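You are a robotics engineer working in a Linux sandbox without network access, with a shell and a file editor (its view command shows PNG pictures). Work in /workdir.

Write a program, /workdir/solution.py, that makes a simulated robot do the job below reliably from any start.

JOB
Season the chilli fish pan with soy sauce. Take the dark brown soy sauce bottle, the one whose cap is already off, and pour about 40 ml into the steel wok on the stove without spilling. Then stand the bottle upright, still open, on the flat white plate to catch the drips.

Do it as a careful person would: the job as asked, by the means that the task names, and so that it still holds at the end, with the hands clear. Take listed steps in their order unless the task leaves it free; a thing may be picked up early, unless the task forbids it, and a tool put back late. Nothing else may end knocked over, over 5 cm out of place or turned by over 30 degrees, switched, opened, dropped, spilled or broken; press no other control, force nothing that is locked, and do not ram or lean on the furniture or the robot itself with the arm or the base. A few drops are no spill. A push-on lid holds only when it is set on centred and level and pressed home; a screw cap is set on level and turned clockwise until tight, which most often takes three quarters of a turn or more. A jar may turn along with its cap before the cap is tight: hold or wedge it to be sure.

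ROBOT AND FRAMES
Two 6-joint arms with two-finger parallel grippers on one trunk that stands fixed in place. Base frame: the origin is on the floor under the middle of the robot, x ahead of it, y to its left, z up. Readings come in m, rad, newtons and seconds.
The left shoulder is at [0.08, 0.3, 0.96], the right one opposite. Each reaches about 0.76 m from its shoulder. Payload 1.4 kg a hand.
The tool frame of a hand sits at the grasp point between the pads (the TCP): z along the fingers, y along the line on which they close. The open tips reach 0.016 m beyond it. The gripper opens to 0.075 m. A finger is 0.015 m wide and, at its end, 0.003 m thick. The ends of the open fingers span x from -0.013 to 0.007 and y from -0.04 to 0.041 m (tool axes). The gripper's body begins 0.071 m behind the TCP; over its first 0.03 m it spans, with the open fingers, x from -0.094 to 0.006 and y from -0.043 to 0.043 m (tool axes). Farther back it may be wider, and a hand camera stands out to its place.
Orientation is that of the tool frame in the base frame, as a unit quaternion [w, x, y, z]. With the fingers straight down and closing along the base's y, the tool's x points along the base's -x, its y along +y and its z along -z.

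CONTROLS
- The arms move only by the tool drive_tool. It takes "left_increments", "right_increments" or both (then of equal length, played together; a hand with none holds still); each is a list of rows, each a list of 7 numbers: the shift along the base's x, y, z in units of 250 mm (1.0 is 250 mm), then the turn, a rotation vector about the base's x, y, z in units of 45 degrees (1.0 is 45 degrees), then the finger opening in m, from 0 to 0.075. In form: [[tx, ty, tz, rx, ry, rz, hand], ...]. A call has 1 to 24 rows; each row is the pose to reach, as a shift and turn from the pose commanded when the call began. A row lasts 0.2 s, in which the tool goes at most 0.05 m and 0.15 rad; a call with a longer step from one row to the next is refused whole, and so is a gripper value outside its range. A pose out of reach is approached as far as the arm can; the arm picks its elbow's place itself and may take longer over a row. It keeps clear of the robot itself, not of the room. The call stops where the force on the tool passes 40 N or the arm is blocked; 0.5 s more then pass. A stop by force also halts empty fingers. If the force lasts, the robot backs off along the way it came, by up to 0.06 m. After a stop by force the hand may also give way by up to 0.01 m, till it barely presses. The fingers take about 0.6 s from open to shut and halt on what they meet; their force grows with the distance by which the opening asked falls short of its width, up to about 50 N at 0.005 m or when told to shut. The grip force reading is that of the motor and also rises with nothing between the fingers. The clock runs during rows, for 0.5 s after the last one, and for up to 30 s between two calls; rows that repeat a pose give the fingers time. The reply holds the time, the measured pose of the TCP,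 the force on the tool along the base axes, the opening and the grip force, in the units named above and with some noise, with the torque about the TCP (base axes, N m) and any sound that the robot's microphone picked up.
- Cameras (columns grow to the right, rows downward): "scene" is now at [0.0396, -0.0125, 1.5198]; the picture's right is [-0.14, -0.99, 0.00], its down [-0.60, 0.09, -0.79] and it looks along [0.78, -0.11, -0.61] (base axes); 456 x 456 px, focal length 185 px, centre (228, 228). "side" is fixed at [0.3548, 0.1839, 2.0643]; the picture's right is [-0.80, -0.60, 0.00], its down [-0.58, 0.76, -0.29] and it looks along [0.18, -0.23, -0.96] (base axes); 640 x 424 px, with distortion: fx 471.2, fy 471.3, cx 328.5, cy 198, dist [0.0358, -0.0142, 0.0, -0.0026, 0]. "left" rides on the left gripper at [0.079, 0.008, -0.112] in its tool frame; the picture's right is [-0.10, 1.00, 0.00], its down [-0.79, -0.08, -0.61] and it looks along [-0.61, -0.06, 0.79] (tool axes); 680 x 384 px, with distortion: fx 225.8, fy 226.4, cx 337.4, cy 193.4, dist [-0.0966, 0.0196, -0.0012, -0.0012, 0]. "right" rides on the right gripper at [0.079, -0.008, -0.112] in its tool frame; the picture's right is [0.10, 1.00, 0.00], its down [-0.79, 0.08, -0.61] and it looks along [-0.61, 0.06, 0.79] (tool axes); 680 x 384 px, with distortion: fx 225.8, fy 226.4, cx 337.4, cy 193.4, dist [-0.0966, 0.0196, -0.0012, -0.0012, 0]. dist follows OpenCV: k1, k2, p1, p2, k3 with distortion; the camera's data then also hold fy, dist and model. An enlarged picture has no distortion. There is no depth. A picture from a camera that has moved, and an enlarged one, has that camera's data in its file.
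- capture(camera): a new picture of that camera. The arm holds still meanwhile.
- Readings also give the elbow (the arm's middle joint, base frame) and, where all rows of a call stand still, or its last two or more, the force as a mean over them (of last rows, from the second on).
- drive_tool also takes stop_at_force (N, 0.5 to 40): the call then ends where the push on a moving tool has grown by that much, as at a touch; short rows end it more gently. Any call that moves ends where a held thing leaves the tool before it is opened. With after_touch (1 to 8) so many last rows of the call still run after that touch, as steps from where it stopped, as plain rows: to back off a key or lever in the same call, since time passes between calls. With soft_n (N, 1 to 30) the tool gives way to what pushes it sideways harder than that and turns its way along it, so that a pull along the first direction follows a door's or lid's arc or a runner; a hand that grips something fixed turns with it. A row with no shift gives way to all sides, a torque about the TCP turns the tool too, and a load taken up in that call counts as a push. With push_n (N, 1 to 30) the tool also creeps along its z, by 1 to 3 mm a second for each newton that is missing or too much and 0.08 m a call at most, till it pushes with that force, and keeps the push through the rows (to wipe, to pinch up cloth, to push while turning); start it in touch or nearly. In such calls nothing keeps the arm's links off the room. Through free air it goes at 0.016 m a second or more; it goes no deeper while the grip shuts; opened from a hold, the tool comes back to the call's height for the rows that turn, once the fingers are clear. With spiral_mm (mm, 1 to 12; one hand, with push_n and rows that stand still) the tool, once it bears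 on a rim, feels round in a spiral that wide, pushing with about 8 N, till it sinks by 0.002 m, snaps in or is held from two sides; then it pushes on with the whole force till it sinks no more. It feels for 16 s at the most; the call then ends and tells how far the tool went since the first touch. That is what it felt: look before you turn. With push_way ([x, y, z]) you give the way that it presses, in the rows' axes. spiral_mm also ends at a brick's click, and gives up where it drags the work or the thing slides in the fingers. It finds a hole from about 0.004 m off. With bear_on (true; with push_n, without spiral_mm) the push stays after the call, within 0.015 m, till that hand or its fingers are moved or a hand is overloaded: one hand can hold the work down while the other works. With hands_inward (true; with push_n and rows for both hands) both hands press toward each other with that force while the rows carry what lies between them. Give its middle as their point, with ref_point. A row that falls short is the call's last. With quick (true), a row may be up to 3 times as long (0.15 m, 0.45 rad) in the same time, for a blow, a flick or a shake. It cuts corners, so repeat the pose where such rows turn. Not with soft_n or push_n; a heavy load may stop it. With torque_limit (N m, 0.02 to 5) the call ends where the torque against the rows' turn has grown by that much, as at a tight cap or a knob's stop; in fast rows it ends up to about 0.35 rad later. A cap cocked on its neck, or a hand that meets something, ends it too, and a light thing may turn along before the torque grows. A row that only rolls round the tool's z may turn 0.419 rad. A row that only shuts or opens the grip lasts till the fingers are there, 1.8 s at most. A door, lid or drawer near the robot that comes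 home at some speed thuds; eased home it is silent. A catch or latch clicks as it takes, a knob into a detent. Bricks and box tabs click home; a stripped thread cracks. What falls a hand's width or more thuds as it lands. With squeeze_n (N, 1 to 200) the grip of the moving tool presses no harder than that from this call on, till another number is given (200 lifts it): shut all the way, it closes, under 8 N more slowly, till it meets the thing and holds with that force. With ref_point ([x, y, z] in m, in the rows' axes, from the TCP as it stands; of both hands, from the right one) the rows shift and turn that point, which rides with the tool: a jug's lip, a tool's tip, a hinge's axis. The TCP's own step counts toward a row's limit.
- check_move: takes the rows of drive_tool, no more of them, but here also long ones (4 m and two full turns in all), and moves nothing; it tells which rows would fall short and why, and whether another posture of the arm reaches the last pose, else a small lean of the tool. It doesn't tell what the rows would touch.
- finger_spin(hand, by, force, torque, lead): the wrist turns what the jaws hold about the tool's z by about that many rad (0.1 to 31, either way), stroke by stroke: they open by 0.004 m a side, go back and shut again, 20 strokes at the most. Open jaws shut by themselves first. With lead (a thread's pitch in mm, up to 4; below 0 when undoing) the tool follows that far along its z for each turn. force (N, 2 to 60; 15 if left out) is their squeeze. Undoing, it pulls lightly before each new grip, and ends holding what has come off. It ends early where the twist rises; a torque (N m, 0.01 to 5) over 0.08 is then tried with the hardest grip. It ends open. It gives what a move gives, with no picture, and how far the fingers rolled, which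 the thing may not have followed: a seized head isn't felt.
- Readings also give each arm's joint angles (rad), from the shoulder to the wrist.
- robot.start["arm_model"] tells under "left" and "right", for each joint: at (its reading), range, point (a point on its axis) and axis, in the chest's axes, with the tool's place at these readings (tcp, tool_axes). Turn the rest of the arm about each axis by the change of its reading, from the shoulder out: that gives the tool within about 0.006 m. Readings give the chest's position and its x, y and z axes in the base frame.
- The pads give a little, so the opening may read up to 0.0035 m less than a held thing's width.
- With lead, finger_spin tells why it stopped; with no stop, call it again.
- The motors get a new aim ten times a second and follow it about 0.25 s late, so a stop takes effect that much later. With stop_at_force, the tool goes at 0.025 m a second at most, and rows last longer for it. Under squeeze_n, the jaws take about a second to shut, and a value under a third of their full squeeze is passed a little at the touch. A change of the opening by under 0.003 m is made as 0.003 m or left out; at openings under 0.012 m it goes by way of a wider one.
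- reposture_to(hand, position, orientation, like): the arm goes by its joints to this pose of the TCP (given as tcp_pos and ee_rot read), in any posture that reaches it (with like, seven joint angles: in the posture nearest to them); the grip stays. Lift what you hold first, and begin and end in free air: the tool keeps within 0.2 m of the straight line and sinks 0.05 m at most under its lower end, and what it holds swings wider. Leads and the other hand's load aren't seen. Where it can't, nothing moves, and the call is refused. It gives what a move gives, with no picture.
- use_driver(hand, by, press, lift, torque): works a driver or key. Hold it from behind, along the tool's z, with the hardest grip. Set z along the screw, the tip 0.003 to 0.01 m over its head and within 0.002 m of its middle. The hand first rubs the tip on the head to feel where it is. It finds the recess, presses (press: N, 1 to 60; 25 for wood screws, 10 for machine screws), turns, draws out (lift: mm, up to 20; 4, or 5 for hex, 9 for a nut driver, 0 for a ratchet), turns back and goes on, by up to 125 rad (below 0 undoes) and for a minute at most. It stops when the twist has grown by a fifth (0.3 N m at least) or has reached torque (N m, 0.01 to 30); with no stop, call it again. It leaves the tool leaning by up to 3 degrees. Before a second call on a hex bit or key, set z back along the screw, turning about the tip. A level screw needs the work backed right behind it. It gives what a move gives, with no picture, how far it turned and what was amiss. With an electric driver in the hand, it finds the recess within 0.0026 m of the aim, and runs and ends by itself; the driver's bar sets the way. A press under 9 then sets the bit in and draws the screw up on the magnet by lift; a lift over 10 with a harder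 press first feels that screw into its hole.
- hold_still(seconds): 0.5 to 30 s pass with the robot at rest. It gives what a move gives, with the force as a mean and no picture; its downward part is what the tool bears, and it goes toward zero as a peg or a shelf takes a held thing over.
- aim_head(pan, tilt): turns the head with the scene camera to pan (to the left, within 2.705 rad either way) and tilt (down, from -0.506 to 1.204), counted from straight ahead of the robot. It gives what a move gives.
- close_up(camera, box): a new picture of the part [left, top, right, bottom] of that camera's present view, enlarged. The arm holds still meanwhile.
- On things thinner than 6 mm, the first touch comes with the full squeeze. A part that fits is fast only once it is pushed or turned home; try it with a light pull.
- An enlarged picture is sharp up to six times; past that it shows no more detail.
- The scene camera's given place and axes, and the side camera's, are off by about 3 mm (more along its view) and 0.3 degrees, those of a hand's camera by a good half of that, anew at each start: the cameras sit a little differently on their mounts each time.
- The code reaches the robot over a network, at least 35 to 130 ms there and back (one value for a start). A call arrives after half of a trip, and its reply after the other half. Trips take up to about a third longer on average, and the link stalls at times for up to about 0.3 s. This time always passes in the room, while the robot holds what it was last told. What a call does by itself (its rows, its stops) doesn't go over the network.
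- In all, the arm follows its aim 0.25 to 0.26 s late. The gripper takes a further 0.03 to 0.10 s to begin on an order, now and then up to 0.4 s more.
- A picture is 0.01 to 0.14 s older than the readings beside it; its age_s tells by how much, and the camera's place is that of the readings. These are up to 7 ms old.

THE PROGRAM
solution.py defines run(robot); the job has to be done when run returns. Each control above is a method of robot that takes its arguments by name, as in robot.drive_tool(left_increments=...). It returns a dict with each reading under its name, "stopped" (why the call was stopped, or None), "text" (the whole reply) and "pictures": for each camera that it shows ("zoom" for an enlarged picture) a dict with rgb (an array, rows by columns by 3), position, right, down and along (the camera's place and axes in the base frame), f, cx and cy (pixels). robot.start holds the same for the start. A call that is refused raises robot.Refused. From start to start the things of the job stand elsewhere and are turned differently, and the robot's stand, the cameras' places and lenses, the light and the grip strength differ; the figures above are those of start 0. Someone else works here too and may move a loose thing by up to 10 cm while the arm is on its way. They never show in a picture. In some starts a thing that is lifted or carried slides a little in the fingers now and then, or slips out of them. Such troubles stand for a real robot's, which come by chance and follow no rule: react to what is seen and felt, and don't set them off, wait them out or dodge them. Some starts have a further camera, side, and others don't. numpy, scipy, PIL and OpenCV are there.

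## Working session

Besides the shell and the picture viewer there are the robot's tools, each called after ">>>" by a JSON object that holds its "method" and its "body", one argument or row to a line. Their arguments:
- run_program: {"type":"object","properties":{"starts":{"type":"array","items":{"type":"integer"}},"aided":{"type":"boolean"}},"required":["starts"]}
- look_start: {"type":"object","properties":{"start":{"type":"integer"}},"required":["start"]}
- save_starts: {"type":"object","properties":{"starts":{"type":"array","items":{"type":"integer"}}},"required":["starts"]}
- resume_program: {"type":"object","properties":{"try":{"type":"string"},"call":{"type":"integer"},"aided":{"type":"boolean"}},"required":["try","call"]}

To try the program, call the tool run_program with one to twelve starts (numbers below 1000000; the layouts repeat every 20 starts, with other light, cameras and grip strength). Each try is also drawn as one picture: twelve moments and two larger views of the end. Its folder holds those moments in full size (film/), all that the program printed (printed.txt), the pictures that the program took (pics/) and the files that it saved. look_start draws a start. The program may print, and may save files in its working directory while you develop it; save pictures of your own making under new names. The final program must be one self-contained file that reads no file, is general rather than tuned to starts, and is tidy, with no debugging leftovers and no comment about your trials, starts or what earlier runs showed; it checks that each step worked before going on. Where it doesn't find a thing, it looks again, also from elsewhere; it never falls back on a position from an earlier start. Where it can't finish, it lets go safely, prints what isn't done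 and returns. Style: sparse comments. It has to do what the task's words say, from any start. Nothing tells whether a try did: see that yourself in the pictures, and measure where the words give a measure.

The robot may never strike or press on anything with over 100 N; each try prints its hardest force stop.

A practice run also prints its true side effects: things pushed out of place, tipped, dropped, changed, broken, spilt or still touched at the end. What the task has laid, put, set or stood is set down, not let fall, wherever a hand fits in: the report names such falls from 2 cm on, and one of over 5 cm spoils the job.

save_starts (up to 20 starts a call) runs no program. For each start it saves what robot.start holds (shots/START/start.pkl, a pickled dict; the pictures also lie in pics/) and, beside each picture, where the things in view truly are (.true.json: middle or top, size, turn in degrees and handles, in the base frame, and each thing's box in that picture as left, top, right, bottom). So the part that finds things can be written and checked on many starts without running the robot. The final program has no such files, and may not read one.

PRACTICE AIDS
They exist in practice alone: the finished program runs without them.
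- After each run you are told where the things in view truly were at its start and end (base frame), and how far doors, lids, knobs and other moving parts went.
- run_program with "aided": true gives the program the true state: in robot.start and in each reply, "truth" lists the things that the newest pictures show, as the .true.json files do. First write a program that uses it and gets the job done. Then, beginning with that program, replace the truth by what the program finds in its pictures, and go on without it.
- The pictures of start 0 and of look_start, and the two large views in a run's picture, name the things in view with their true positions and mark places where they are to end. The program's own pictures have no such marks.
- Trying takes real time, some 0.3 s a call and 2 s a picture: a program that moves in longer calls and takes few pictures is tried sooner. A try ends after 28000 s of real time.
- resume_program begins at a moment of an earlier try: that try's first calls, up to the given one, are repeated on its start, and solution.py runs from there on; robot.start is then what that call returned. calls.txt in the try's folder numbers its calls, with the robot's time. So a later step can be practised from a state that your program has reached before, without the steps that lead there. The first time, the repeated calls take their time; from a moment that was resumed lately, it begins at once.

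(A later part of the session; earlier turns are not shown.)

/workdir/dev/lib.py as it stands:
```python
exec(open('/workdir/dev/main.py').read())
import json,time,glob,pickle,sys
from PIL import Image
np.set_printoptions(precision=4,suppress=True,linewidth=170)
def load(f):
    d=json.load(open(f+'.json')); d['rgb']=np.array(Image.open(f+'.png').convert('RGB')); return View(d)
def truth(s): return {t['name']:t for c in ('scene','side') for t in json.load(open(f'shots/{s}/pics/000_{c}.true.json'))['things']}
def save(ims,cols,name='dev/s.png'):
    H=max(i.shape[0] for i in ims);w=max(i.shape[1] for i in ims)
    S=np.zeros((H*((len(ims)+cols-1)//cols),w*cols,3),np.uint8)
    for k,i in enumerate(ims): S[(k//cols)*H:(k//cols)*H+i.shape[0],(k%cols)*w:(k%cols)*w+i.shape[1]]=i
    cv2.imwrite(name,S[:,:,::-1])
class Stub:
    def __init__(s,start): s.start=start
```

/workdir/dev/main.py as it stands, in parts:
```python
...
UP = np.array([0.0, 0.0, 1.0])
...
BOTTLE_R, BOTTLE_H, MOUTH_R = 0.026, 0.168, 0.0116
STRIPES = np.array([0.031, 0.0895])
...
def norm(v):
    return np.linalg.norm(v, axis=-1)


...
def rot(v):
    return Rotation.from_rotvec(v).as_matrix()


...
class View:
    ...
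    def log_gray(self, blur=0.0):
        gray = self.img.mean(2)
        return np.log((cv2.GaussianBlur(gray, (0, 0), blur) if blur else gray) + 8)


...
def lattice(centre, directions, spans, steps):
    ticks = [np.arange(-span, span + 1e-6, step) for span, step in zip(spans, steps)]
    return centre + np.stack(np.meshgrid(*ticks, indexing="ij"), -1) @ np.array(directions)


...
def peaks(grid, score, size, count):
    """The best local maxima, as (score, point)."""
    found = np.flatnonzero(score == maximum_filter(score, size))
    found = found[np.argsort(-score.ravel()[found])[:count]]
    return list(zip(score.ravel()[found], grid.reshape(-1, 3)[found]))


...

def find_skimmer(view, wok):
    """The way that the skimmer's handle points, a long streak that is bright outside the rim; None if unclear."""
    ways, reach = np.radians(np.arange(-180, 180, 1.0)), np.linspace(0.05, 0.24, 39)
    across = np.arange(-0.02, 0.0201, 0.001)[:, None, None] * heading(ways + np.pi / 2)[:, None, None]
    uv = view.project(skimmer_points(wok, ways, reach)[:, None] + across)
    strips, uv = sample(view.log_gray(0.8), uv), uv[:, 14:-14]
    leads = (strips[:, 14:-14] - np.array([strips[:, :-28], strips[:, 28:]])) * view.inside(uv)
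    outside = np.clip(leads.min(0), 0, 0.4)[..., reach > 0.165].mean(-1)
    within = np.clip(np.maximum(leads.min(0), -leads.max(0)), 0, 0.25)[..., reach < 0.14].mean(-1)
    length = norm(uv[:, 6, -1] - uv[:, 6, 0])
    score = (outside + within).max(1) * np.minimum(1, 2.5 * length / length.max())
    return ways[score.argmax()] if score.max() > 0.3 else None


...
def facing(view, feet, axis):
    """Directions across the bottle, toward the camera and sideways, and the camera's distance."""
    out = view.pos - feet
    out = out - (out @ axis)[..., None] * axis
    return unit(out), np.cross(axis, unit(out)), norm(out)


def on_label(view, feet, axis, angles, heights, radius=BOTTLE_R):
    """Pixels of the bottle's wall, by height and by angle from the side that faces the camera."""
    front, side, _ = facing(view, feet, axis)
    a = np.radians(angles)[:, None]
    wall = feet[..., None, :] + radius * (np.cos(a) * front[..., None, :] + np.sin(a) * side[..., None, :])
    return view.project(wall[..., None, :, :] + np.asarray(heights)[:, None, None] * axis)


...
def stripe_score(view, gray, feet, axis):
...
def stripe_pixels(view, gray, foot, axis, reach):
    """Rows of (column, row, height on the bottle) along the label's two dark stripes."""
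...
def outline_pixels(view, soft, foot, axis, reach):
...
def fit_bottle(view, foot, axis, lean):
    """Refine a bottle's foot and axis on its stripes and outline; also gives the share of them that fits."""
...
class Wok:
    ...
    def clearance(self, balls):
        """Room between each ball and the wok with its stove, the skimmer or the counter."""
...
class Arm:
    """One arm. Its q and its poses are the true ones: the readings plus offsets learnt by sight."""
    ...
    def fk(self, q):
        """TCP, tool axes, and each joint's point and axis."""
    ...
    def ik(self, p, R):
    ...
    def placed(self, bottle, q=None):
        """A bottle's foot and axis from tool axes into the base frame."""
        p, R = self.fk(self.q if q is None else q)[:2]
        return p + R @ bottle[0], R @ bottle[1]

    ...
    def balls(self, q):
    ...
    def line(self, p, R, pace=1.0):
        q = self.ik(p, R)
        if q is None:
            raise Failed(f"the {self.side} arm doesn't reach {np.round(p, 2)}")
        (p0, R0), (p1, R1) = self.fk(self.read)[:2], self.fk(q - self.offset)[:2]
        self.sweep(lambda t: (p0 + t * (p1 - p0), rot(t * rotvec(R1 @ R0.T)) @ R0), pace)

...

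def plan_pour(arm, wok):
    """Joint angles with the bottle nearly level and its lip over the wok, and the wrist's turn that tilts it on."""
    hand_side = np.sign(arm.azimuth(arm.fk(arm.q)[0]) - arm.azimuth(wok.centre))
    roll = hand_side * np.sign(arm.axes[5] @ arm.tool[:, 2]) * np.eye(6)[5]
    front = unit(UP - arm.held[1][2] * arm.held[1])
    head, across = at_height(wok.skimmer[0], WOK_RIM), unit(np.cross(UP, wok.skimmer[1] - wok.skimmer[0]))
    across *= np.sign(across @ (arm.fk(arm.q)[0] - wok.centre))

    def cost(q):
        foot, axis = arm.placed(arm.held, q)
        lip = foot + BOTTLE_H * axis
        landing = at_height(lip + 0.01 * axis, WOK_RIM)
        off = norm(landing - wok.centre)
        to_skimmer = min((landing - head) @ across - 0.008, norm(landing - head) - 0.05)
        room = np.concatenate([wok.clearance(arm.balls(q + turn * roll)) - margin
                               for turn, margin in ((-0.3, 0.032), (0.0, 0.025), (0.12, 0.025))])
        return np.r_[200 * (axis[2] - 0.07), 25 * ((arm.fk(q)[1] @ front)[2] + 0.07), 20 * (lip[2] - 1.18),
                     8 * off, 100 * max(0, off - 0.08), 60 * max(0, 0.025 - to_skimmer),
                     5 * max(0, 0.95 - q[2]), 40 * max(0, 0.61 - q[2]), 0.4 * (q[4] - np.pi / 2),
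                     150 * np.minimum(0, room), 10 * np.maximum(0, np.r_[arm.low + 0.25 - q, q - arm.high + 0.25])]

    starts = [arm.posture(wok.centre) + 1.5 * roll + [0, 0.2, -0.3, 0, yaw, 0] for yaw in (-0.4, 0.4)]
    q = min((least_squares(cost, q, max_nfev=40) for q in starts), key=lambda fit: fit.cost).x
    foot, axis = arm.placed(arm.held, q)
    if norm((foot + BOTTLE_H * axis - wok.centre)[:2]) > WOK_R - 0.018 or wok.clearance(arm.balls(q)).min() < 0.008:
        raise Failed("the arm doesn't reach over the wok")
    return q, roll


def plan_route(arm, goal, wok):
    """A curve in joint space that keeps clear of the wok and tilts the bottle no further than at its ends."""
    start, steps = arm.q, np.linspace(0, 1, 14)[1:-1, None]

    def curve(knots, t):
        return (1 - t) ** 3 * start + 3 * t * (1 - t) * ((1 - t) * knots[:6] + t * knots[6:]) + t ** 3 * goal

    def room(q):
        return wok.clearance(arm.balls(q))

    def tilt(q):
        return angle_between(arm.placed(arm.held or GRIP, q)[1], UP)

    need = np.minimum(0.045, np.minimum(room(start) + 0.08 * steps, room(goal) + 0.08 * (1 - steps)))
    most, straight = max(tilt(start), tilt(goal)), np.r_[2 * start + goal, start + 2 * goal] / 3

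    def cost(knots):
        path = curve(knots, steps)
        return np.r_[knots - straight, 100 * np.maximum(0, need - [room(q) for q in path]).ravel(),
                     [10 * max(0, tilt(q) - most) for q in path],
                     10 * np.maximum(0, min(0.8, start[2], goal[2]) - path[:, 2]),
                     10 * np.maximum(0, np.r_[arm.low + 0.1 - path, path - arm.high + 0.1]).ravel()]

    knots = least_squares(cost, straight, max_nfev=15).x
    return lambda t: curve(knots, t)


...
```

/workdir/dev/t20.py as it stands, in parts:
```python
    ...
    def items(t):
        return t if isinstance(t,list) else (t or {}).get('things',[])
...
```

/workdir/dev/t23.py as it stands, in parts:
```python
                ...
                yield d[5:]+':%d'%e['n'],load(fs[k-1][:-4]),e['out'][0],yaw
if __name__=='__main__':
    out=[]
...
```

>>> {"method": "run_program", "body": {
  "starts": [120]
}}

```text
start 120: the program ran to its end; ended at 121 s after 154 calls; force stops 0; side effects: none; picture: runs/020_start120/film.png
truly, at the start (base frame, m): soy sauce bottle middle [0.402, 0.114, 0.994], turned -46.0 degrees; steel kadai middle [0.722, -0.11, 1.076], turned -89.0 degrees; serving plate middle [0.65, 0.15, 0.92], turned -90.0 degrees; back left burner knob middle [0.572, -0.255, 0.954], turned to 0.0 degrees (shut 0.0, open 170.0); back right burner knob middle [0.572, -0.388, 0.954], turned to 0.0 degrees (shut 0.0, open 170.0); front left burner knob middle [0.572, -0.122, 0.954], turned to 0.0 degrees (shut 0.0, open 170.0); bottle cap middle [0.55, 0.45, 0.918], turned -90.0 degrees; front right burner knob middle [0.572, -0.521, 0.954], turned to 0.0 degrees (shut 0.0, open 170.0); igniter button middle [0.59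, -0.057, 0.951], slid to -0.0 (shut 0.0, open 0.006); top drawer unit drawer middle [0.612, 0.385, 0.779], slid to 0.0 (shut 0.0, open 0.475); pan support middle [0.717, -0.425, 1.012], turned -41.0 degrees; small burner head middle [0.717, -0.425, 1.008], turned -40.0 degrees; steel skimmer middle [0.658, -0.165, 1.103], turned -142.0 degrees; tablespoon middle [0.53, 0.65, 0.919], turned -90.0 degrees; pan support middle [0.722, -0.11, 1.012], turned -43.0 degrees; second drawer unit drawer middle [0.612, 0.385, 0.635], slid to 0.0 (shut 0.0, open 0.475)
truly, at the end (base frame, m): soy sauce bottle middle [0.652, 0.15, 1.0], turned -27.0 degrees; steel kadai middle [0.722, -0.11, 1.076], turned -89.0 degrees; serving plate middle [0.65, 0.15, 0.92], turned -90.0 degrees; back left burner knob middle [0.572, -0.255, 0.954], turned to 0.0 degrees (shut 0.0, open 170.0); back right burner knob middle [0.572, -0.388, 0.954], turned to 0.0 degrees (shut 0.0, open 170.0); front left burner knob middle [0.572, -0.122, 0.954], turned to 0.0 degrees (shut 0.0, open 170.0); front right burner knob middle [0.572, -0.521, 0.954], turned to 0.0 degrees (shut 0.0, open 170.0); igniter button middle [0.59, -0.057, 0.951], slid to -0.0 (shut 0.0, open 0.006); pan support middle [0.717, -0.425, 1.012], turned -41.0 degrees; small burner head middle [0.717, -0.425, 1.008], turned -40.0 degrees; steel skimmer middle [0.658, -0.165, 1.103], turned -142.0 degrees; pan support middle [0.722, -0.11, 1.012], turned -43.0 degrees; large burner head middle [0.722, -0.11, 1.008], turned -15.0 degrees; bottle cap middle [0.55, 0.45, 0.918], turned -90.0 degrees
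truly, parts that move: back left burner knob turns from 0 (shut) to 170 (open) degrees: 0 at the start, 0 to 0 on the way, 0 at the end; back right burner knob turns from 0 (shut) to 170 (open) degrees: 0 at the start, 0 to 0 on the way, 0 at the end; front left burner knob turns from 0 (shut) to 170 (open) degrees: 0 at the start, 0 to 0 on the way, 0 at the end; front right burner knob turns from 0 (shut) to 170 (open) degrees: 0 at the start, 0 to 0 on the way, 0 at the end; igniter button slides from 0 (shut) to 6 (open) mm: -0 at the start, -0 to -0 on the way, -0 at the end; top drawer unit drawer slides from 0 (shut) to 475 (open) mm: 0 at the start, 0 to 0 on the way, 0 at the end; second drawer unit drawer slides from 0 (shut) to 475 (open) mm: 0 at the start, 0 to 0 on the way, 0 at the end
Poured 40 of 105 ml.
Done: the bottle stands open on the plate.
```

```bash
cd /workdir; python dev/trace.py 020_start120 26 62; cat > solution.py <<'EOF'
def run(robot):
    s = robot.start
    print(s["text"][:200].replace("\n", " | "))
    print({k: v for k, v in s.items() if k.startswith("left_") or k == "stopped"})
EOF
```

```text
27 t28.1 pour.reach_over_wok n24 d[267 -47 107] p[ 678   61 1224] foot z1189.1 tilt 63.4 Fz-8.2 g48.5 
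28 t30.1 pour.reach_over_wok n7 d[ 13 -34 -13] p[ 695   26 1205] foot z1177.5 tilt 69.0 Fz-6.8 g48.5 
   30 fit_disc [array([ 0.721, -0.105,  1.116]), np.float64(0.525)]
  34 t32.9 tilt 69.3 (None) ml None pour
35 t34.1 dose.tilt_to.turn_joints n2 d[0 1 2] p[ 696   25 1204] foot z1179.4 tilt 71.6 Fz2.4 g48.5 
  38 t35.5 tilt 71.6 (None) ml 105.4 pour
39 t36.5 dose.tilt_to.turn_joints n2 d[0 1 2] p[ 697   25 1197] foot z1175.0 tilt 73.7 Fz2.3 g48.5 
  42 t37.9 tilt 73.7 (None) ml 105.9 pour
  46 t40.9 tilt 77.7 (None) ml 103.4 dose
  50 t43.6 tilt 78.9 (None) ml 103.7 dose
  54 t46.2 tilt 80.1 (None) ml 104.9 dose
  58 t49.0 tilt 81.1 (None) ml 104.8 dose
offset [-0.1  0.1  0.6  4.6  0.2 -0.5] [15.  2. -1.]
```

>>> {"method": "resume_program", "body": {
  "try": "019_start120",
  "call": 49
}}

```text
start 120: the program ran to its end; ended at 47 s after 0 calls; force stops 0; side effects: soy bottle tipped; soy bottle is still touched; picture: runs/021_start120/film.png
truly, at the start (base frame, m): soy sauce bottle middle [0.402, 0.114, 0.994], turned -46.0 degrees; steel kadai middle [0.722, -0.11, 1.076], turned -89.0 degrees; serving plate middle [0.65, 0.15, 0.92], turned -90.0 degrees; back left burner knob middle [0.572, -0.255, 0.954], turned to 0.0 degrees (shut 0.0, open 170.0); back right burner knob middle [0.572, -0.388, 0.954], turned to 0.0 degrees (shut 0.0, open 170.0); front left burner knob middle [0.572, -0.122, 0.954], turned to 0.0 degrees (shut 0.0, open 170.0); bottle cap middle [0.55, 0.45, 0.918], turned -90.0 degrees; front right burner knob middle [0.572, -0.521, 0.954], turned to 0.0 degrees (shut 0.0, open 170.0); igniter button middle [0.59, -0.057, 0.951], slid to -0.0 (shut 0.0, open 0.006); top drawer unit drawer middle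 [0.612, 0.385, 0.779], slid to 0.0 (shut 0.0, open 0.475); pan support middle [0.717, -0.425, 1.012], turned -41.0 degrees; small burner head middle [0.717, -0.425, 1.008], turned -40.0 degrees; steel skimmer middle [0.658, -0.165, 1.103], turned -142.0 degrees; tablespoon middle [0.53, 0.65, 0.919], turned -90.0 degrees; pan support middle [0.722, -0.11, 1.012], turned -43.0 degrees; second drawer unit drawer middle [0.612, 0.385, 0.635], slid to 0.0 (shut 0.0, open 0.475)
truly, at the end (base frame, m): soy sauce bottle middle [0.689, 0.021, 1.187], turned -41.0 degrees; steel kadai middle [0.722, -0.11, 1.076], turned -89.0 degrees; serving plate middle [0.65, 0.15, 0.92], turned -90.0 degrees; back left burner knob middle [0.572, -0.255, 0.954], turned to 0.0 degrees (shut 0.0, open 170.0); steel skimmer middle [0.658, -0.165, 1.103], turned -142.0 degrees; back right burner knob middle [0.572, -0.388, 0.954], turned to 0.0 degrees (shut 0.0, open 170.0); pan support middle [0.722, -0.11, 1.012], turned -43.0 degrees; front left burner knob middle [0.572, -0.122, 0.954], turned to 0.0 degrees (shut 0.0, open 170.0); igniter button middle [0.59, -0.057, 0.951], slid to -0.0 (shut 0.0, open 0.006); front right burner knob middle [0.572, -0.521, 0.954], turned to 0.0 degrees (shut 0.0, open 170.0); chopped garlic bowl middle [0.805, 0.145, 0.929], turned -90.0 degrees; medium burner head middle [0.979, -0.097, 1.008], turned -90.0 degrees; pan support middle [0.979, -0.097, 1.012], turned -40.0 degrees; pan support middle [0.717, -0.425, 1.012], turned -41.0 degrees; small burner head middle [0.717, -0.425, 1.008], turned -40.0 degrees; salt pot lid middle [0.875, 0.265, 0.984], turned -90.0 degrees
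truly, parts that move: back left burner knob turns from 0 (shut) to 170 (open) degrees: 0 at the start, 0 to 0 on the way, 0 at the end; back right burner knob turns from 0 (shut) to 170 (open) degrees: 0 at the start, 0 to 0 on the way, 0 at the end; front left burner knob turns from 0 (shut) to 170 (open) degrees: 0 at the start, 0 to 0 on the way, 0 at the end; front right burner knob turns from 0 (shut) to 170 (open) degrees: 0 at the start, 0 to 0 on the way, 0 at the end; igniter button slides from 0 (shut) to 6 (open) mm: -0 at the start, -0 to -0 on the way, -0 at the end; top drawer unit drawer slides from 0 (shut) to 475 (open) mm: 0 at the start, 0 to 0 on the way, 0 at the end; second drawer unit drawer slides from 0 (shut) to 475 (open) mm: 0 at the start, 0 to 0 on the way, 0 at the end
clock: 46.8 | left_tcp_pos: [0.6819, 0.0193, 1.2149] | left_ee_rot: [0.598, 0.526, 0.483, 0.363] | left_ft_force: [-1.5, 0.4, -1.5] | left_wrist_torque: [-0.07, 0.0, -0.02] | left_finger_gap: 0.0485 | left_grasp_
{'stopped': 'stopped in row 1 (left hand): the arm was blocked; the commanded pose is now the measured one', 'left_tcp_pos': [0.6819, 0.0193, 1.2149], 'left_ee_rot': [0.598, 0.526, 0.483, 0.363], 'left_ft_force': [-1.5, 0.4, -1.5], 'left_wrist_torque': [-0.07, 0.0, -0.02], 'left_finger_gap': 0.0485, 'left_grasp_force': 49.4, 'left_joint angles': [0.55, 0.869, 0.0, 0.543, 0.18, 1.838, -1.368], 'left_elbow': [0.249, 0.1842, 1.13]}
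```

```bash
cd /workdir; cat > dev/t32.py <<'EOF'
exec(open('dev/lib.py').read())
def rd(run):
    D=pickle.load(open(f'runs/{run}/log.pkl','rb')); return D['start'],D['log']
st,L=rd(sys.argv[1]); side=next('left' if 'left_increments' in e['kw'] else 'right' for e in L if e.get('call')=='drive_tool')
arm=Arm(Stub(st),side)
print(arm.low,arm.high); print(arm.points)
pc,Rc=arm.fk(arm.read)[:2]
for e in L:
    if e.get('fn')=='plan_pour': print('plan',e['out'][0])
    if e.get('call')=='drive_tool':
        r=e['reply']; row=np.array(e['kw'][side+'_increments'])[-1]
        pc,Rc=pc+row[:3]*0.25,rot(row[3:6]*np.pi/4)@Rc
        q=np.array(r[side+'_joint angles'])[arm.used]; arm.read=q
        if int(sys.argv[2])<=e['n']<=int(sys.argv[3]):
            qc=arm.ik(pc,Rc)
            print(e['n'],'%.1f'%r['clock'],q.round(3),'cmd',None if qc is None else qc.round(3),((pc-arm.fk(q)[0])*1000).round(),[k for k in r if 'reach' in k or 'short' in k], r['text'].split('left_elbow')[-1].split('\n',1)[-1][:0])
EOF
python dev/t32.py 020_start120 20 150; python - <<'EOF'
import pickle
L=pickle.load(open('/workdir/runs/020_start120/log.pkl','rb'))['log']
print([e for e in L if e.get('n')==43 and 'call' in e][0]['reply']['text'][:1500])
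EOF
```

```text
[-2.5831 -1.5359  0.0349 -1.5359  0.0349 -2.0595] [3.0194 2.0595 3.0543 1.5359 3.1067 2.0595]
[[0.06   0.2999 0.919 ]
 [0.08   0.3    0.9599]
 [0.1158 0.3002 1.2215]
 [0.3494 0.3013 1.1263]
 [0.3901 0.3015 1.053 ]
 [0.3512 0.3016 1.017 ]]
21 17.4 [ 0.531 -0.333  2.519 -0.339  1.593  0.024] cmd [ 0.536 -0.325  2.506 -0.35   1.605  0.029] [ 3. -2.  6.] [] 
23 19.3 [ 0.534 -0.33   2.517 -0.353  1.602  0.026] cmd [ 0.536 -0.325  2.506 -0.35   1.605  0.029] [ 1. -2.  3.] [] 
25 22.1 [ 0.539 -0.38   2.011  0.244  1.606  0.021] cmd [ 0.548 -0.389  1.993  0.215  1.62   0.019] [ 2. -2. 18.] [] 
plan [ 0.5557  0.8287  0.6067  0.175   1.8982 -1.5094]
27 28.1 [ 0.503  0.689  0.71   0.152  1.806 -1.087] cmd [ 0.504  0.694  0.687  0.132  1.81  -1.107] [-0.  1. 13.] [] 
28 30.1 [ 0.545  0.876  0.48   0.187  1.831 -1.19 ] cmd [ 0.546  0.869  0.466  0.157  1.831 -1.21 ] [-3.  2. 18.] [] 
35 34.1 [ 0.545  0.885  0.469  0.195  1.829 -1.236] cmd [ 0.545  0.867  0.469  0.156  1.829 -1.253] [-4.  3. 21.] [] 
39 36.5 [ 0.545  0.883  0.494  0.192  1.829 -1.279] cmd [ 0.544  0.865  0.473  0.154  1.825 -1.297] [-6.  4. 30.] [] 
43 39.2 [ 0.543  0.88   0.485  0.194  1.82  -1.353] cmd [ 0.543  0.862  0.479  0.152  1.818 -1.369] [-5.  3. 25.] [] 
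47 41.8 [ 0.543  0.873  0.476  0.188  1.82  -1.372] cmd [ 0.542  0.864  0.475  0.154  1.816 -1.393] [-2.  2. 15.] [] 
51 44.5 [ 0.543  0.88   0.461  0.201  1.822 -1.396] cmd [ 0.542  0.863  0.476  0.154  1.815 -1.415] [-3.  1. 16.] [] 
55 47.2 [ 0.543  0.888  0.476  0.192  1.82  -1.417] cmd [ 0.542  0.863  0.477  0.154  1.814 -1.432] [-6.  4. 26.] [] 
59 50.0 [ 0.543  0.873  0.492  0.19   1.813 -1.447] cmd [ 0.541  0.862  0.478  0.153  1.811 -1.466] [-4.  4. 23.] [] 
60 51.2 [ 0.543  0.883  0.508  0.185  1.813 -1.463] cmd [ 0.541  0.861  0.479  0.153  1.81  -1.48 ] [-7.  6. 35.] [] 
64 53.7 [ 0.543  0.871  0.496  0.18   1.812 -1.477] cmd [ 0.54   0.861  0.481  0.152  1.809 -1.494] [-4.  4. 21.] [] 
71 57.5 [ 0.543  0.873  0.469  0.185  1.812 -1.491] cmd [ 0.54   0.86   0.481  0.152  1.808 -1.508] [-1.  3. 11.] [] 
78 61.3 [ 0.541  0.888  0.496  0.185  1.812 -1.508] cmd [ 0.54   0.86   0.482  0.152  1.807 -1.522] [-8.  5. 33.] [] 
85 65.0 [ 0.541  0.885  0.511  0.178  1.812 -1.517] cmd [ 0.54   0.859  0.483  0.152  1.806 -1.534] [-9.  5. 36.] [] 
95 69.8 [ 0.541  0.883  0.508  0.18   1.812 -1.527] cmd [ 0.539  0.859  0.483  0.151  1.805 -1.54 ] [-8.  5. 34.] [] 
105 74.7 [ 0.541  0.873  0.494  0.176  1.812 -1.534] cmd [ 0.539  0.859  0.483  0.151  1.805 -1.546] [-4.  3. 20.] [] 
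109 77.1 [ 0.543  0.869  0.48   0.185  1.813 -1.484] cmd [ 0.54   0.86   0.481  0.152  1.808 -1.486] [-2.  2. 13.] [] 
110 77.9 [ 0.543  0.867  0.478  0.183  1.812 -1.471] cmd [ 0.54   0.861  0.481  0.152  1.809 -1.47 ] [-1.  2. 10.] [] 
114 80.5 [ 0.541  0.871  0.475  0.185  1.812 -1.447] cmd [ 0.54   0.861  0.48   0.152  1.81  -1.448] [-2.  1. 12.] [] 
118 83.2 [ 0.541  0.873  0.468  0.187  1.812 -1.433] cmd [ 0.541  0.861  0.479  0.153  1.811 -1.432] [-2.  1. 10.] [] 
122 85.8 [ 0.541  0.871  0.473  0.185  1.812 -1.436] cmd [ 0.541  0.861  0.48   0.153  1.81  -1.446] [-2.  1. 11.] [] 
126 89.9 [ 0.543  0.874  0.499  0.176  1.819 -1.216] cmd [ 0.543  0.865  0.471  0.157  1.82  -1.22 ] [-4.  3. 23.] [] 
129 98.2 [ 0.279  0.571  0.826  0.426  1.684 -0.119] cmd [ 0.277  0.543  0.832  0.41   1.682 -0.113] [-4.  2. 17.] [] 
130 99.9 [0.281 0.543 0.892 0.466 1.656 0.012] cmd [0.278 0.524 0.887 0.445 1.654 0.019] [-1.  1. 18.] [] 
133 102.3 [ 0.262  0.485  1.405 -0.009  1.592  0.014] cmd [ 0.259  0.464  1.416 -0.045  1.583  0.016] [ 1.  0. 15.] [] 
136 103.6 [ 0.262  0.487  1.478 -0.101  1.587  0.009] cmd [ 0.258  0.482  1.481 -0.13   1.577  0.007] [2. 0. 8.] [] 
137 104.3 [ 0.262  0.492  1.477 -0.093  1.581  0.007] cmd [ 0.258  0.496  1.46  -0.107  1.577  0.003] [5. 1. 9.] [] 
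138 105.1 [ 0.262  0.501  1.471 -0.089  1.587  0.009] cmd [ 0.257  0.507  1.452 -0.106  1.582  0.001] [6. 1. 9.] [] 
139 105.8 [ 0.26   0.506  1.473 -0.096  1.585  0.007] cmd [ 0.257  0.512  1.46  -0.122  1.581 -0.002] [6. 0. 8.] [] 
140 106.6 [ 0.264  0.51   1.473 -0.101  1.587  0.   ] cmd [ 0.259  0.514  1.472 -0.139  1.583 -0.004] [5. 2. 7.] [] 
141 107.3 [ 0.26   0.511  1.482 -0.119  1.587  0.   ] cmd [ 0.256  0.513  1.487 -0.156  1.582  0.001] [4. 1. 5.] [] 
142 108.1 [ 0.26   0.511  1.501 -0.131  1.587  0.005] cmd [ 0.258  0.511  1.497 -0.159  1.582  0.006] [ 4. -1.  8.] [] 
143 108.8 [ 0.262  0.511  1.503 -0.141  1.587  0.005] cmd [ 0.259  0.515  1.505 -0.171  1.581  0.007] [ 3. -0.  4.] [] 
144 109.6 [ 0.26   0.511  1.504 -0.141  1.585  0.007] cmd [ 0.259  0.517  1.508 -0.17   1.581  0.007] [ 3. -1.  1.] [] 
145 110.5 [ 0.262  0.515  1.51  -0.145  1.587  0.007] cmd [ 0.261  0.52   1.511 -0.171  1.582  0.005] [ 3. -1.  2.] [] 
146 111.2 [ 0.264  0.515  1.513 -0.155  1.587  0.007] cmd [ 0.26   0.523  1.519 -0.182  1.582  0.003] [ 3.  1. -2.] [] 
147 112.0 [ 0.26   0.515  1.52  -0.166  1.585  0.007] cmd [ 0.258  0.526  1.522 -0.181  1.581  0.001] [ 2.  0. -4.] [] 
148 112.7 [ 0.264  0.515  1.522 -0.169  1.587  0.007] cmd [ 0.259  0.529  1.521 -0.172  1.583 -0.   ] [ 2.  2. -7.] [] 
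149 114.5 [ 0.262  0.515  1.522 -0.169  1.587  0.005] cmd [ 0.259  0.529  1.521 -0.172  1.583 -0.   ] [ 2.  1. -7.] [] 
150 116.2 [ 0.264  0.215  1.873 -0.213  1.587  0.01 ] cmd [ 0.262  0.199  1.873 -0.218  1.585  0.012] [-1.  1.  9.] [] 
clock: 39.2
left_tcp_pos: [0.6813, 0.0217, 1.2299]
left_ee_rot: [0.614, 0.515, 0.48, 0.358]
left_ft_force: [3.5, -1.9, 0.3]
left_wrist_torque: [-0.04, 0.13, 0.01]
left_finger_gap: 0.0485
left_grasp_force: 49.6
left_joint angles: [0.543, 0.88, 0.0, 0.485, 0.194, 1.82, -1.353]
left_elbow: [0.2509, 0.185, 1.128]
right_tcp_pos: [0.3977, -0.2976, 0.884]
right_ee_rot: [0.001, -0.004, 1.0, 0.003]
right_ft_force: [0.5, -0.2, 1.0]
right_wrist_torque: [0.0, 0.0, 0.0]
right_finger_gap: 0.0749
right_grasp_force: 0.0
right_joint angles: [0.005, 0.468, 0.0, 1.628, 1.042, 1.566, -0.003]
right_elbow: [0.1987, -0.2991, 1.196]
left joints allow a turn about the tool's z of: [0.524, -0.175]
chest position: [0.0, -0.0001, 0.9599]
chest axes: [[1.0, 0.0, 0.0], [0.0, 1.0, 0.0], [0.0, 0.0, 1.0]]
head pan, tilt: [-0.152, 0.778]
```

```bash
cd /workdir; cat > dev/t33.py <<'EOF'
exec(open('dev/lib.py').read())
import matplotlib; matplotlib.use('Agg'); import matplotlib.pyplot as plt
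def rd(run):
    D=pickle.load(open(f'runs/{run}/log.pkl','rb')); return D['start'],D['log']
runs=sys.argv[1:]
fig,ax=plt.subplots(len(runs),1,figsize=(12,1.7*len(runs)),squeeze=False)
for a,run in zip(ax[:,0],runs):
    st,L=rd(run); side=next('left' if 'left_increments' in e['kw'] else 'right' for e in L if e.get('call')=='drive_tool')
    arm=Arm(Stub(st),side); pc=np.array(st[side+'_tcp_pos']); T=[]
    for e in L:
        if 'call' not in e: continue
        r=e['reply']
        if e['call']=='drive_tool' and side+'_increments' in e['kw']: pc=pc+np.array(e['kw'][side+'_increments'])[-1,:3]*0.25
        if side+'_tcp_pos' in r: T.append([r['clock'],*(pc-r[side+'_tcp_pos'])*1000,e['call']=='drive_tool',r[side+'_joint angles'][3]])
    T=np.array(T); a.plot(T[:,0],T[:,3],'.-',lw=0.5); m=T[:,4]>0; a.plot(T[m,0],T[m,3],'r.'); a.set_title(run+' elbow %.2f'%T[:,5].min(),fontsize=8); a.set_ylim(-5,42); a.grid()
plt.tight_layout(); plt.savefig('dev/s.png',dpi=90)
EOF
ls runs/*/log.pkl | wc -l; python -c "import matplotlib" && python dev/t33.py 020_start120 013_start40 014_start40 014_start60 013_start37 013_start56
```

```text
45Traceback (most recent call last):
  File "<string>", line 1, in <module>
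    import matplotlib
ModuleNotFoundError: No module named 'matplotlib'
```

```bash
cd /workdir; cat > dev/t33.py <<'EOF'
exec(open('dev/lib.py').read())
def rd(run):
    D=pickle.load(open(f'runs/{run}/log.pkl','rb')); return D['start'],D['log']
def series(run):
    st,L=rd(run); side=next('left' if 'left_increments' in e['kw'] else 'right' for e in L if e.get('call')=='drive_tool')
    pc=np.array(st[side+'_tcp_pos']); T=[]
    for e in L:
        if 'call' not in e: continue
        r=e['reply']
        if e['call']=='drive_tool' and side+'_increments' in e['kw']: pc=pc+np.array(e['kw'][side+'_increments'])[-1,:3]*0.25
        if side+'_tcp_pos' in r: T.append([r['clock'],*(pc-r[side+'_tcp_pos'])*1000,e['call']=='drive_tool',r[side+'_joint angles'][3],'pour' in e['stack'] or 'gauge' in e['stack'] or 'trickle' in e['stack'] or 'tilt_to' in e['stack']])
    return np.array(T)
if __name__=='__main__':
  ims=[]
  for run in sys.argv[1:]:
    T=series(run); im=np.full((140,1200,3),255,np.uint8)
    P=np.c_[T[:,0]*9,125-T[:,3]*3].astype(np.int32)
    for z in range(0,41,10): cv2.line(im,(0,125-3*z),(1200,125-3*z),(210,210,210))
    cv2.polylines(im,[P],False,(0,0,200))
    for p,t in zip(P,T): cv2.circle(im,tuple(int(x) for x in p),2,(255,0,0) if t[4] else (0,0,0),-1)
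    cv2.putText(im,run+' elbow %.2f'%T[:,5].min(),(2,14),0,0.45,(0,0,0)); ims.append(im)
  save(ims,1)
EOF
python dev/t33.py 020_start120 013_start40 014_start40 014_start60 013_start37 013_start56
cat > dev/t34.py <<'EOF'
__name__='x'
exec(open('dev/t33.py').read())
for f in sorted(glob.glob('runs/*/log.pkl'))[-26:]:
    try:
        T=series(f.split('/')[1]); m=T[:,6]>0
        print(f.split('/')[1],'elbow %.2f lag z min %.0f med %.0f max %.0f'%(np.median(T[m,5]),T[m,3].min(),np.median(T[m,3]),T[m,3].max()))
    except Exception as e: pass
EOF
python dev/t34.py
```

```text
008_start9 elbow 0.92 lag z min 80 med 82 max 84
009_start11 elbow 0.79 lag z min 12 med 15 max 17
009_start15 elbow 0.71 lag z min 17 med 20 max 22
009_start16 elbow 1.78 lag z min 14 med 17 max 22
009_start17 elbow 1.62 lag z min 6 med 9 max 17
009_start18 elbow 0.74 lag z min 81 med 90 max 93
009_start19 elbow 0.53 lag z min 11 med 17 max 21
009_start20 elbow 0.49 lag z min 6 med 23 max 30
009_start5 elbow 0.80 lag z min 75 med 82 max 84
010_start21 elbow 0.72 lag z min 62 med 69 max 71
010_start27 elbow 1.68 lag z min 18 med 24 max 26
010_start29 elbow 0.88 lag z min 9 med 12 max 16
010_start32 elbow 1.88 lag z min 16 med 19 max 21
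011_start22 elbow 0.49 lag z min 14 med 20 max 24
011_start36 elbow 1.69 lag z min 13 med 15 max 23
013_start37 elbow 1.69 lag z min 11 med 13 max 19
013_start40 elbow 0.60 lag z min -12 med 18 max 40
013_start46 elbow 1.84 lag z min 17 med 20 max 23
013_start47 elbow 1.87 lag z min 17 med 20 max 23
013_start56 elbow 1.78 lag z min 18 med 21 max 22
014_start40 elbow 0.49 lag z min 9 med 26 max 34
014_start42 elbow 0.49 lag z min 8 med 17 max 25
014_start60 elbow 0.48 lag z min 11 med 23 max 35
020_start120 elbow 0.49 lag z min 10 med 20 max 36
numpy/_core/fromnumeric.py:3860: RuntimeWarning: Mean of empty slice.
  return _methods._mean(a, axis=axis, dtype=dtype,
numpy/_core/_methods.py:144: RuntimeWarning: invalid value encountered in scalar divide
  ret = ret.dtype.type(ret / rcount)
```

View /workdir/dev/s.png

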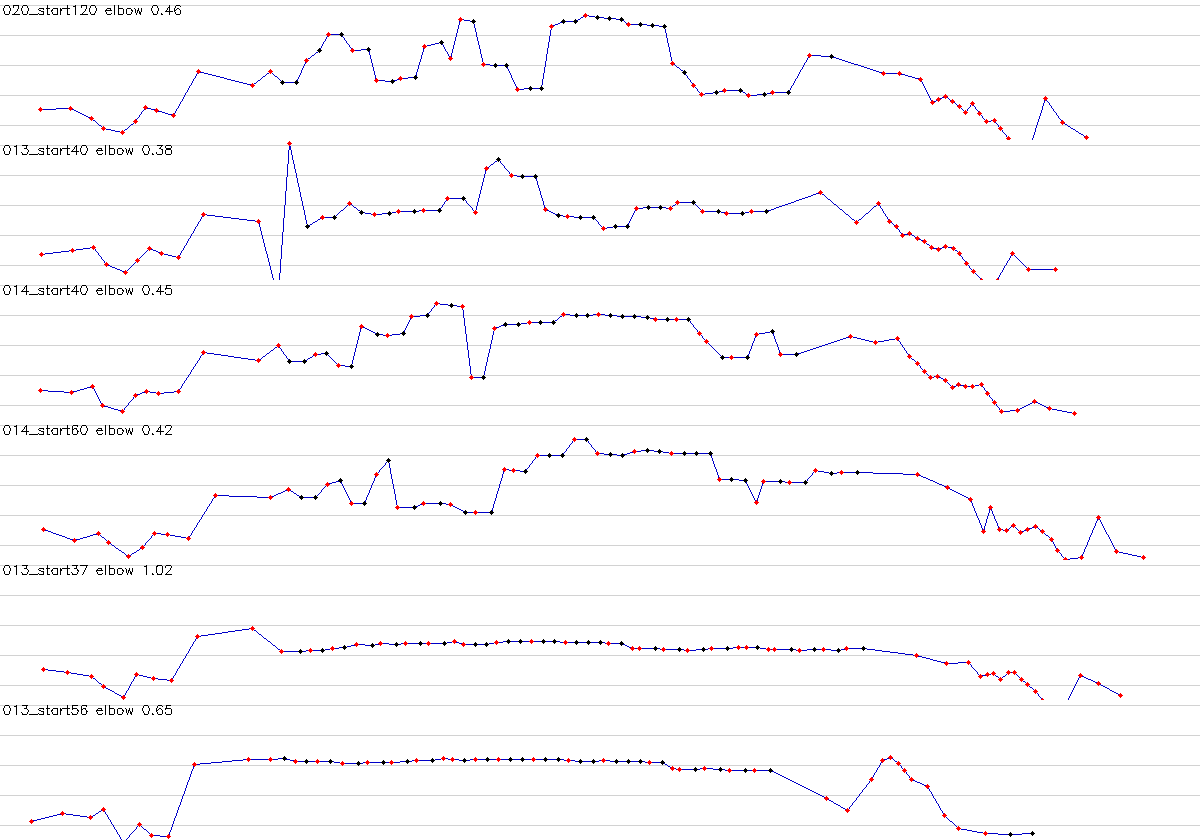

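```bash
cd /workdir; cat > dev/t35.py <<'EOF'
exec(open('dev/lib.py').read())
import inspect
src=open('dev/main.py').read(); src=src[src.index('def plan_pour'):src.index('def plan_route')]
def state(run):
    D=pickle.load(open(f'runs/{run}/log.pkl','rb')); st,L=D['start'],D['log']
    side=next('left' if 'left_increments' in e['kw'] else 'right' for e in L if e.get('call')=='drive_tool')
    arm=Arm(Stub(st),side)
    for e in L:
        if 'call' in e:
            if side+'_joint angles' in e['reply']: arm.read=np.array(e['reply'][side+'_joint angles'])[arm.used]
            if e['offset'] is not None: arm.offset=e['offset'][:6]; arm.shift=np.r_[e['offset'][6:],0,0,0][:3]; arm.held=e['held']
        elif e['fn']=='find_skimmer': wok=Wok(e['args'][0],e['out']) if e['out'] is not None else None
        elif e['fn']=='plan_pour': return arm,wok
def report(arm,wok,q,roll):
    foot,axis=arm.placed(arm.held,q); lip=foot+BOTTLE_H*axis
    p,R=arm.fk(q)[:2]; qc=arm.ik(p+0.018*UP,R)
    return 'el %.2f cmd %.2f off %3.0f %s lipz %4.0f room %2.0f az %4.0f q4 %.2f'%(q[2],-1 if qc is None else qc[2],1000*norm((lip-wok.centre)[:2]),((lip-wok.centre)[:2]*1000).round(),lip[2]*1000,1000*min(wok.clearance(arm.balls(q+t*roll)).min() for t in (0,0.12)),np.degrees(np.arctan2(axis[1],axis[0])),q[4])
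if __name__=='__main__':
  for run in ['020_start120','014_start60','014_start42','009_start19','009_start15','010_start21','009_start11']:
    arm,wok=state(run)
    for a,b in ((0.61,0.08),(0.75,0.08),(0.82,0.09)):
        exec(src.replace('0.61 - q[2]','%g - q[2]'%a).replace('off - 0.08','off - %g'%b))
        print(run,a,report(arm,wok,*plan_pour(arm,wok)))
EOF
python dev/t35.py
```

```text
020_start120 0.61 el 0.61 cmd -1.00 off 105 [-83.  64.] lipz 1225 room 43 az -123 q4 1.90
020_start120 0.75 el 0.74 cmd 0.55 off 112 [-89.  67.] lipz 1225 room 42 az -121 q4 1.94
020_start120 0.82 el 0.81 cmd 0.65 off 122 [-87.  86.] lipz 1223 room 41 az -115 q4 2.04
014_start60 0.61 el 0.60 cmd -1.00 off 112 [-88.  68.] lipz 1224 room 43 az -120 q4 1.97
014_start60 0.75 el 0.74 cmd 0.55 off 121 [-89.  83.] lipz 1223 room 42 az -116 q4 2.03
014_start60 0.82 el 0.81 cmd 0.65 off 129 [-93.  89.] lipz 1221 room 41 az -115 q4 2.05
014_start42 0.61 el 0.61 cmd -1.00 off 109 [-81.  72.] lipz 1224 room 43 az -122 q4 1.97
014_start42 0.75 el 0.74 cmd 0.55 off 118 [-81.  86.] lipz 1223 room 42 az -119 q4 2.03
014_start42 0.82 el 0.81 cmd 0.65 off 125 [-84.  93.] lipz 1221 room 41 az -117 q4 2.05Traceback (most recent call last):
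  File "/workdir/dev/t35.py", line 23, in <module>
    print(run,a,report(arm,wok,*plan_pour(arm,wok)))
                                ~~~~~~~~~^^^^^^^^^
  File "<string>", line 6, in plan_pour
  File "<string>", line 69, in at_height
ValueError: setting an array element with a sequence. The requested array has an inhomogeneous shape after 1 dimensions. The detected shape was (3,) + inhomogeneous part.
```

```bash
cd /workdir; cat > solution.py <<'EOF'
import numpy as np
from scipy.spatial.transform import Rotation as Ro
def run(robot):
    s = robot.start
    w,x,y,z = s["left_ee_rot"]; R = Ro.from_quat([x,y,z,w]).as_matrix()
    def go(rows, **k):
        r = robot.drive_tool(left_increments=[list(map(float,q))+[0.0] for q in rows], **k)
        out.append('%.0f/%.2f/%.1fs%s'%(r["left_tcp_pos"][2]*1000-1200, r["left_joint angles"][3], r["clock"]-t[0], '!' if r["stopped"] else '')); t[0]=r["clock"]
    t=[s["clock"]]
    def roll(a):
        rv=R[:,2]*a; off=R@[0.044,0,0]
        return np.r_[(Ro.from_rotvec(rv).apply(off)-off)/0.25, rv/(np.pi/4)]
    def test(name, f, n=8):
        global out; out=[]
        for i in range(n): f(i)
        print(name, ' '.join(out))
    test('null', lambda i: go([np.zeros(6)]))
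    test('roll1', lambda i: go([roll(0.01*(-1)**i)]))
    test('roll+still', lambda i: go([roll(0.01*(-1)**i)]*5))
    test('pure roll', lambda i: go([np.r_[0,0,0,R[:,2]*0.01*(-1)**i/(np.pi/4)]]))
    for k in range(4):
        test('back', lambda i: go([np.r_[-0.004*0.85/0.25*j/3,0.004*0.52/0.25*j/3,0,0,0,0] for j in (1,2,3)]),1)
        test('roll1', lambda i: go([roll(0.01*(-1)**i)]))
EOF
```

```text
(no output)
```

>>> {"method": "resume_program", "body": {
  "try": "019_start120",
  "call": 44
}}

```text
start 120: the program ran to its end; ended at 102 s after 68 calls; force stops 0; side effects: soy bottle tipped; soy bottle is still touched; picture: runs/022_start120/film.png
truly, at the start (base frame, m): soy sauce bottle middle [0.402, 0.114, 0.994], turned -46.0 degrees; steel kadai middle [0.722, -0.11, 1.076], turned -89.0 degrees; serving plate middle [0.65, 0.15, 0.92], turned -90.0 degrees; back left burner knob middle [0.572, -0.255, 0.954], turned to 0.0 degrees (shut 0.0, open 170.0); back right burner knob middle [0.572, -0.388, 0.954], turned to 0.0 degrees (shut 0.0, open 170.0); front left burner knob middle [0.572, -0.122, 0.954], turned to 0.0 degrees (shut 0.0, open 170.0); bottle cap middle [0.55, 0.45, 0.918], turned -90.0 degrees; front right burner knob middle [0.572, -0.521, 0.954], turned to 0.0 degrees (shut 0.0, open 170.0); igniter button middle [0.59, -0.057, 0.951], slid to -0.0 (shut 0.0, open 0.006); top drawer unit drawer middle [0.612, 0.385, 0.779], slid to 0.0 (shut 0.0, open 0.475); pan support middle [0.717, -0.425, 1.012], turned -41.0 degrees; small burner head middle [0.717, -0.425, 1.008], turned -40.0 degrees; steel skimmer middle [0.658, -0.165, 1.103], turned -142.0 degrees; tablespoon middle [0.53, 0.65,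 0.919], turned -90.0 degrees; pan support middle [0.722, -0.11, 1.012], turned -43.0 degrees; second drawer unit drawer middle [0.612, 0.385, 0.635], slid to 0.0 (shut 0.0, open 0.475)
truly, at the end (base frame, m): soy sauce bottle middle [0.676, 0.029, 1.205], turned -41.0 degrees; steel kadai middle [0.722, -0.11, 1.076], turned -89.0 degrees; serving plate middle [0.65, 0.15, 0.92], turned -90.0 degrees; back left burner knob middle [0.572, -0.255, 0.954], turned to 0.0 degrees (shut 0.0, open 170.0); back right burner knob middle [0.572, -0.388, 0.954], turned to 0.0 degrees (shut 0.0, open 170.0); steel skimmer middle [0.658, -0.165, 1.103], turned -142.0 degrees; pan support middle [0.722, -0.11, 1.012], turned -43.0 degrees; front left burner knob middle [0.572, -0.122, 0.954], turned to 0.0 degrees (shut 0.0, open 170.0); igniter button middle [0.59, -0.057, 0.951], slid to -0.0 (shut 0.0, open 0.006); front right burner knob middle [0.572, -0.521, 0.954], turned to 0.0 degrees (shut 0.0, open 170.0); chopped garlic bowl middle [0.805, 0.145, 0.929], turned -90.0 degrees; pan support middle [0.717, -0.425, 1.012], turned -41.0 degrees; small burner head middle [0.717, -0.425, 1.008], turned -40.0 degrees; medium burner head middle [0.979, -0.097, 1.008], turned -90.0 degrees; pan support middle [0.979, -0.097, 1.012], turned -40.0 degrees; salt pot lid middle [0.875, 0.265, 0.984], turned -90.0 degrees
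truly, parts that move: back left burner knob turns from 0 (shut) to 170 (open) degrees: 0 at the start, 0 to 0 on the way, 0 at the end; back right burner knob turns from 0 (shut) to 170 (open) degrees: 0 at the start, 0 to 0 on the way, 0 at the end; front left burner knob turns from 0 (shut) to 170 (open) degrees: 0 at the start, 0 to 0 on the way, 0 at the end; front right burner knob turns from 0 (shut) to 170 (open) degrees: 0 at the start, 0 to 0 on the way, 0 at the end; igniter button slides from 0 (shut) to 6 (open) mm: -0 at the start, -0 to -0 on the way, -0 at the end; top drawer unit drawer slides from 0 (shut) to 475 (open) mm: 0 at the start, 0 to 0 on the way, 0 at the end; second drawer unit drawer slides from 0 (shut) to 475 (open) mm: 0 at the start, 0 to 0 on the way, 0 at the end
null 32/0.53/0.7s 32/0.53/0.8s 32/0.53/0.7s 32/0.53/0.8s 32/0.52/0.7s 32/0.52/0.8s 32/0.52/0.7s 32/0.52/0.9s
roll1 32/0.53/0.8s 30/0.54/0.7s 48/0.51/0.8s 46/0.51/0.8s 46/0.50/0.7s 46/0.50/0.8s 45/0.50/0.7s 45/0.50/0.8s
roll+still 45/0.50/1.5s 44/0.50/1.6s 43/0.51/1.5s 41/0.50/1.6s 37/0.51/1.5s 37/0.52/1.7s 35/0.51/1.5s 35/0.52/1.6s
pure roll 34/0.51/0.7s 34/0.52/0.8s 34/0.52/0.7s 36/0.52/0.8s 36/0.52/0.7s 36/0.51/0.8s 36/0.52/0.7s 41/0.50/0.8s
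back 27/0.56/1.1s
roll1 25/0.58/0.7s 25/0.59/0.9s 26/0.59/0.8s 25/0.61/0.7s 27/0.61/0.8s 29/0.61/0.7s 28/0.61/0.8s 29/0.61/0.7s
back 24/0.66/1.1s
roll1 25/0.66/0.8s 26/0.66/0.7s 26/0.66/0.8s 26/0.67/0.7s 25/0.68/0.9s 34/0.67/0.7s 34/0.66/0.8s 34/0.66/0.7s
back 26/0.72/1.2s
roll1 26/0.72/0.7s 29/0.72/0.8s 28/0.72/0.8s 28/0.72/0.8s 28/0.74/1.1s 27/0.74/0.8s 27/0.74/0.7s 30/0.73/0.8s
back 27/0.77/1.1s
roll1 26/0.78/0.8s 26/0.78/0.7s 31/0.78/0.8s 33/0.77/0.7s 32/0.78/0.8s 32/0.78/0.7s 32/0.78/0.8s 32/0.77/0.7s
```

```bash
cd /workdir; python - <<'EOF'
import glob,pickle,collections,re
c=collections.Counter()
for f in glob.glob('runs/*/log.pkl'):
    for e in pickle.load(open(f,'rb'))['log']:
        if 'call' in e and e['reply'].get('stopped'): c[re.sub(r'\d+','N',e['reply']['stopped'])]+=1
print(c)
EOF
cat > dev/t36.py <<'EOF'
exec(open('dev/lib.py').read())
v=load('runs/019_start125/pics/002_zoom'); g=np.array([0.375,0.185,0.91])
gray,(front,side,_)=v.log_gray(),facing(v,g,UP)
grid=lattice(g,[front,side,UP],(0.11,0.11,0),(0.001,0.002,1))
pk=peaks(grid,np.array([stripe_score(v,gray,f,UP) for f in grid]),5,3); print(pk)
soft=cv2.GaussianBlur(np.sqrt(v.img),(0,0),0.6)
ims=[]
for f,a in ((pk[0][1],UP),fit_bottle(v,pk[0][1],UP,0.005)[:2]):
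    im=cv2.resize(np.clip(v.img*1.8,0,255).astype(np.uint8),None,fx=2,fy=2)
    arcs=stripe_pixels(v,gray,f,a,0.0012); sides=outline_pixels(v,soft,f,a,0.0012); print(f,a,len(arcs),len(sides),fit_bottle(v,f,a,0.005))
    for p in arcs: cv2.circle(im,tuple((p[:2]*2+1).astype(int)),2,(0,255,0),-1)
    for p in sides: cv2.circle(im,tuple((p[:2]*2+1).astype(int)),2,(255,0,0),-1)
    for p in on_label(v,f,a,np.arange(-85,86,10),STRIPES).reshape(-1,2): cv2.circle(im,tuple((p*2+1).astype(int)),1,(0,255,255),-1)
    ims.append(im[250:750,250:700])
save(ims,2)
EOF
python dev/t36.py
```

```text
[(np.float32(0.5936555), array([0.4148, 0.2017, 0.91  ])), (np.float32(0.5510653), array([0.3659, 0.1892, 0.91  ])), (np.float32(0.49376577), array([0.3793, 0.1918, 0.91  ]))]
[0.4148 0.2017 0.91  ] [0. 0. 1.] 21 45 (array([0.3929, 0.193 , 0.9442]), array([ 0.0188, -0.0442,  0.9988]), np.float64(0.35714285714285715))
[0.3929 0.193  0.9442] [ 0.0188 -0.0442  0.9988] 22 41 (array([0.3909, 0.1923, 0.9442]), array([ 0.0592, -0.0276,  0.9979]), np.float64(0.47619047619047616))Traceback (most recent call last):
  File "<stdin>", line 4, in <module>
TypeError: list indices must be integers or slices, not str
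```

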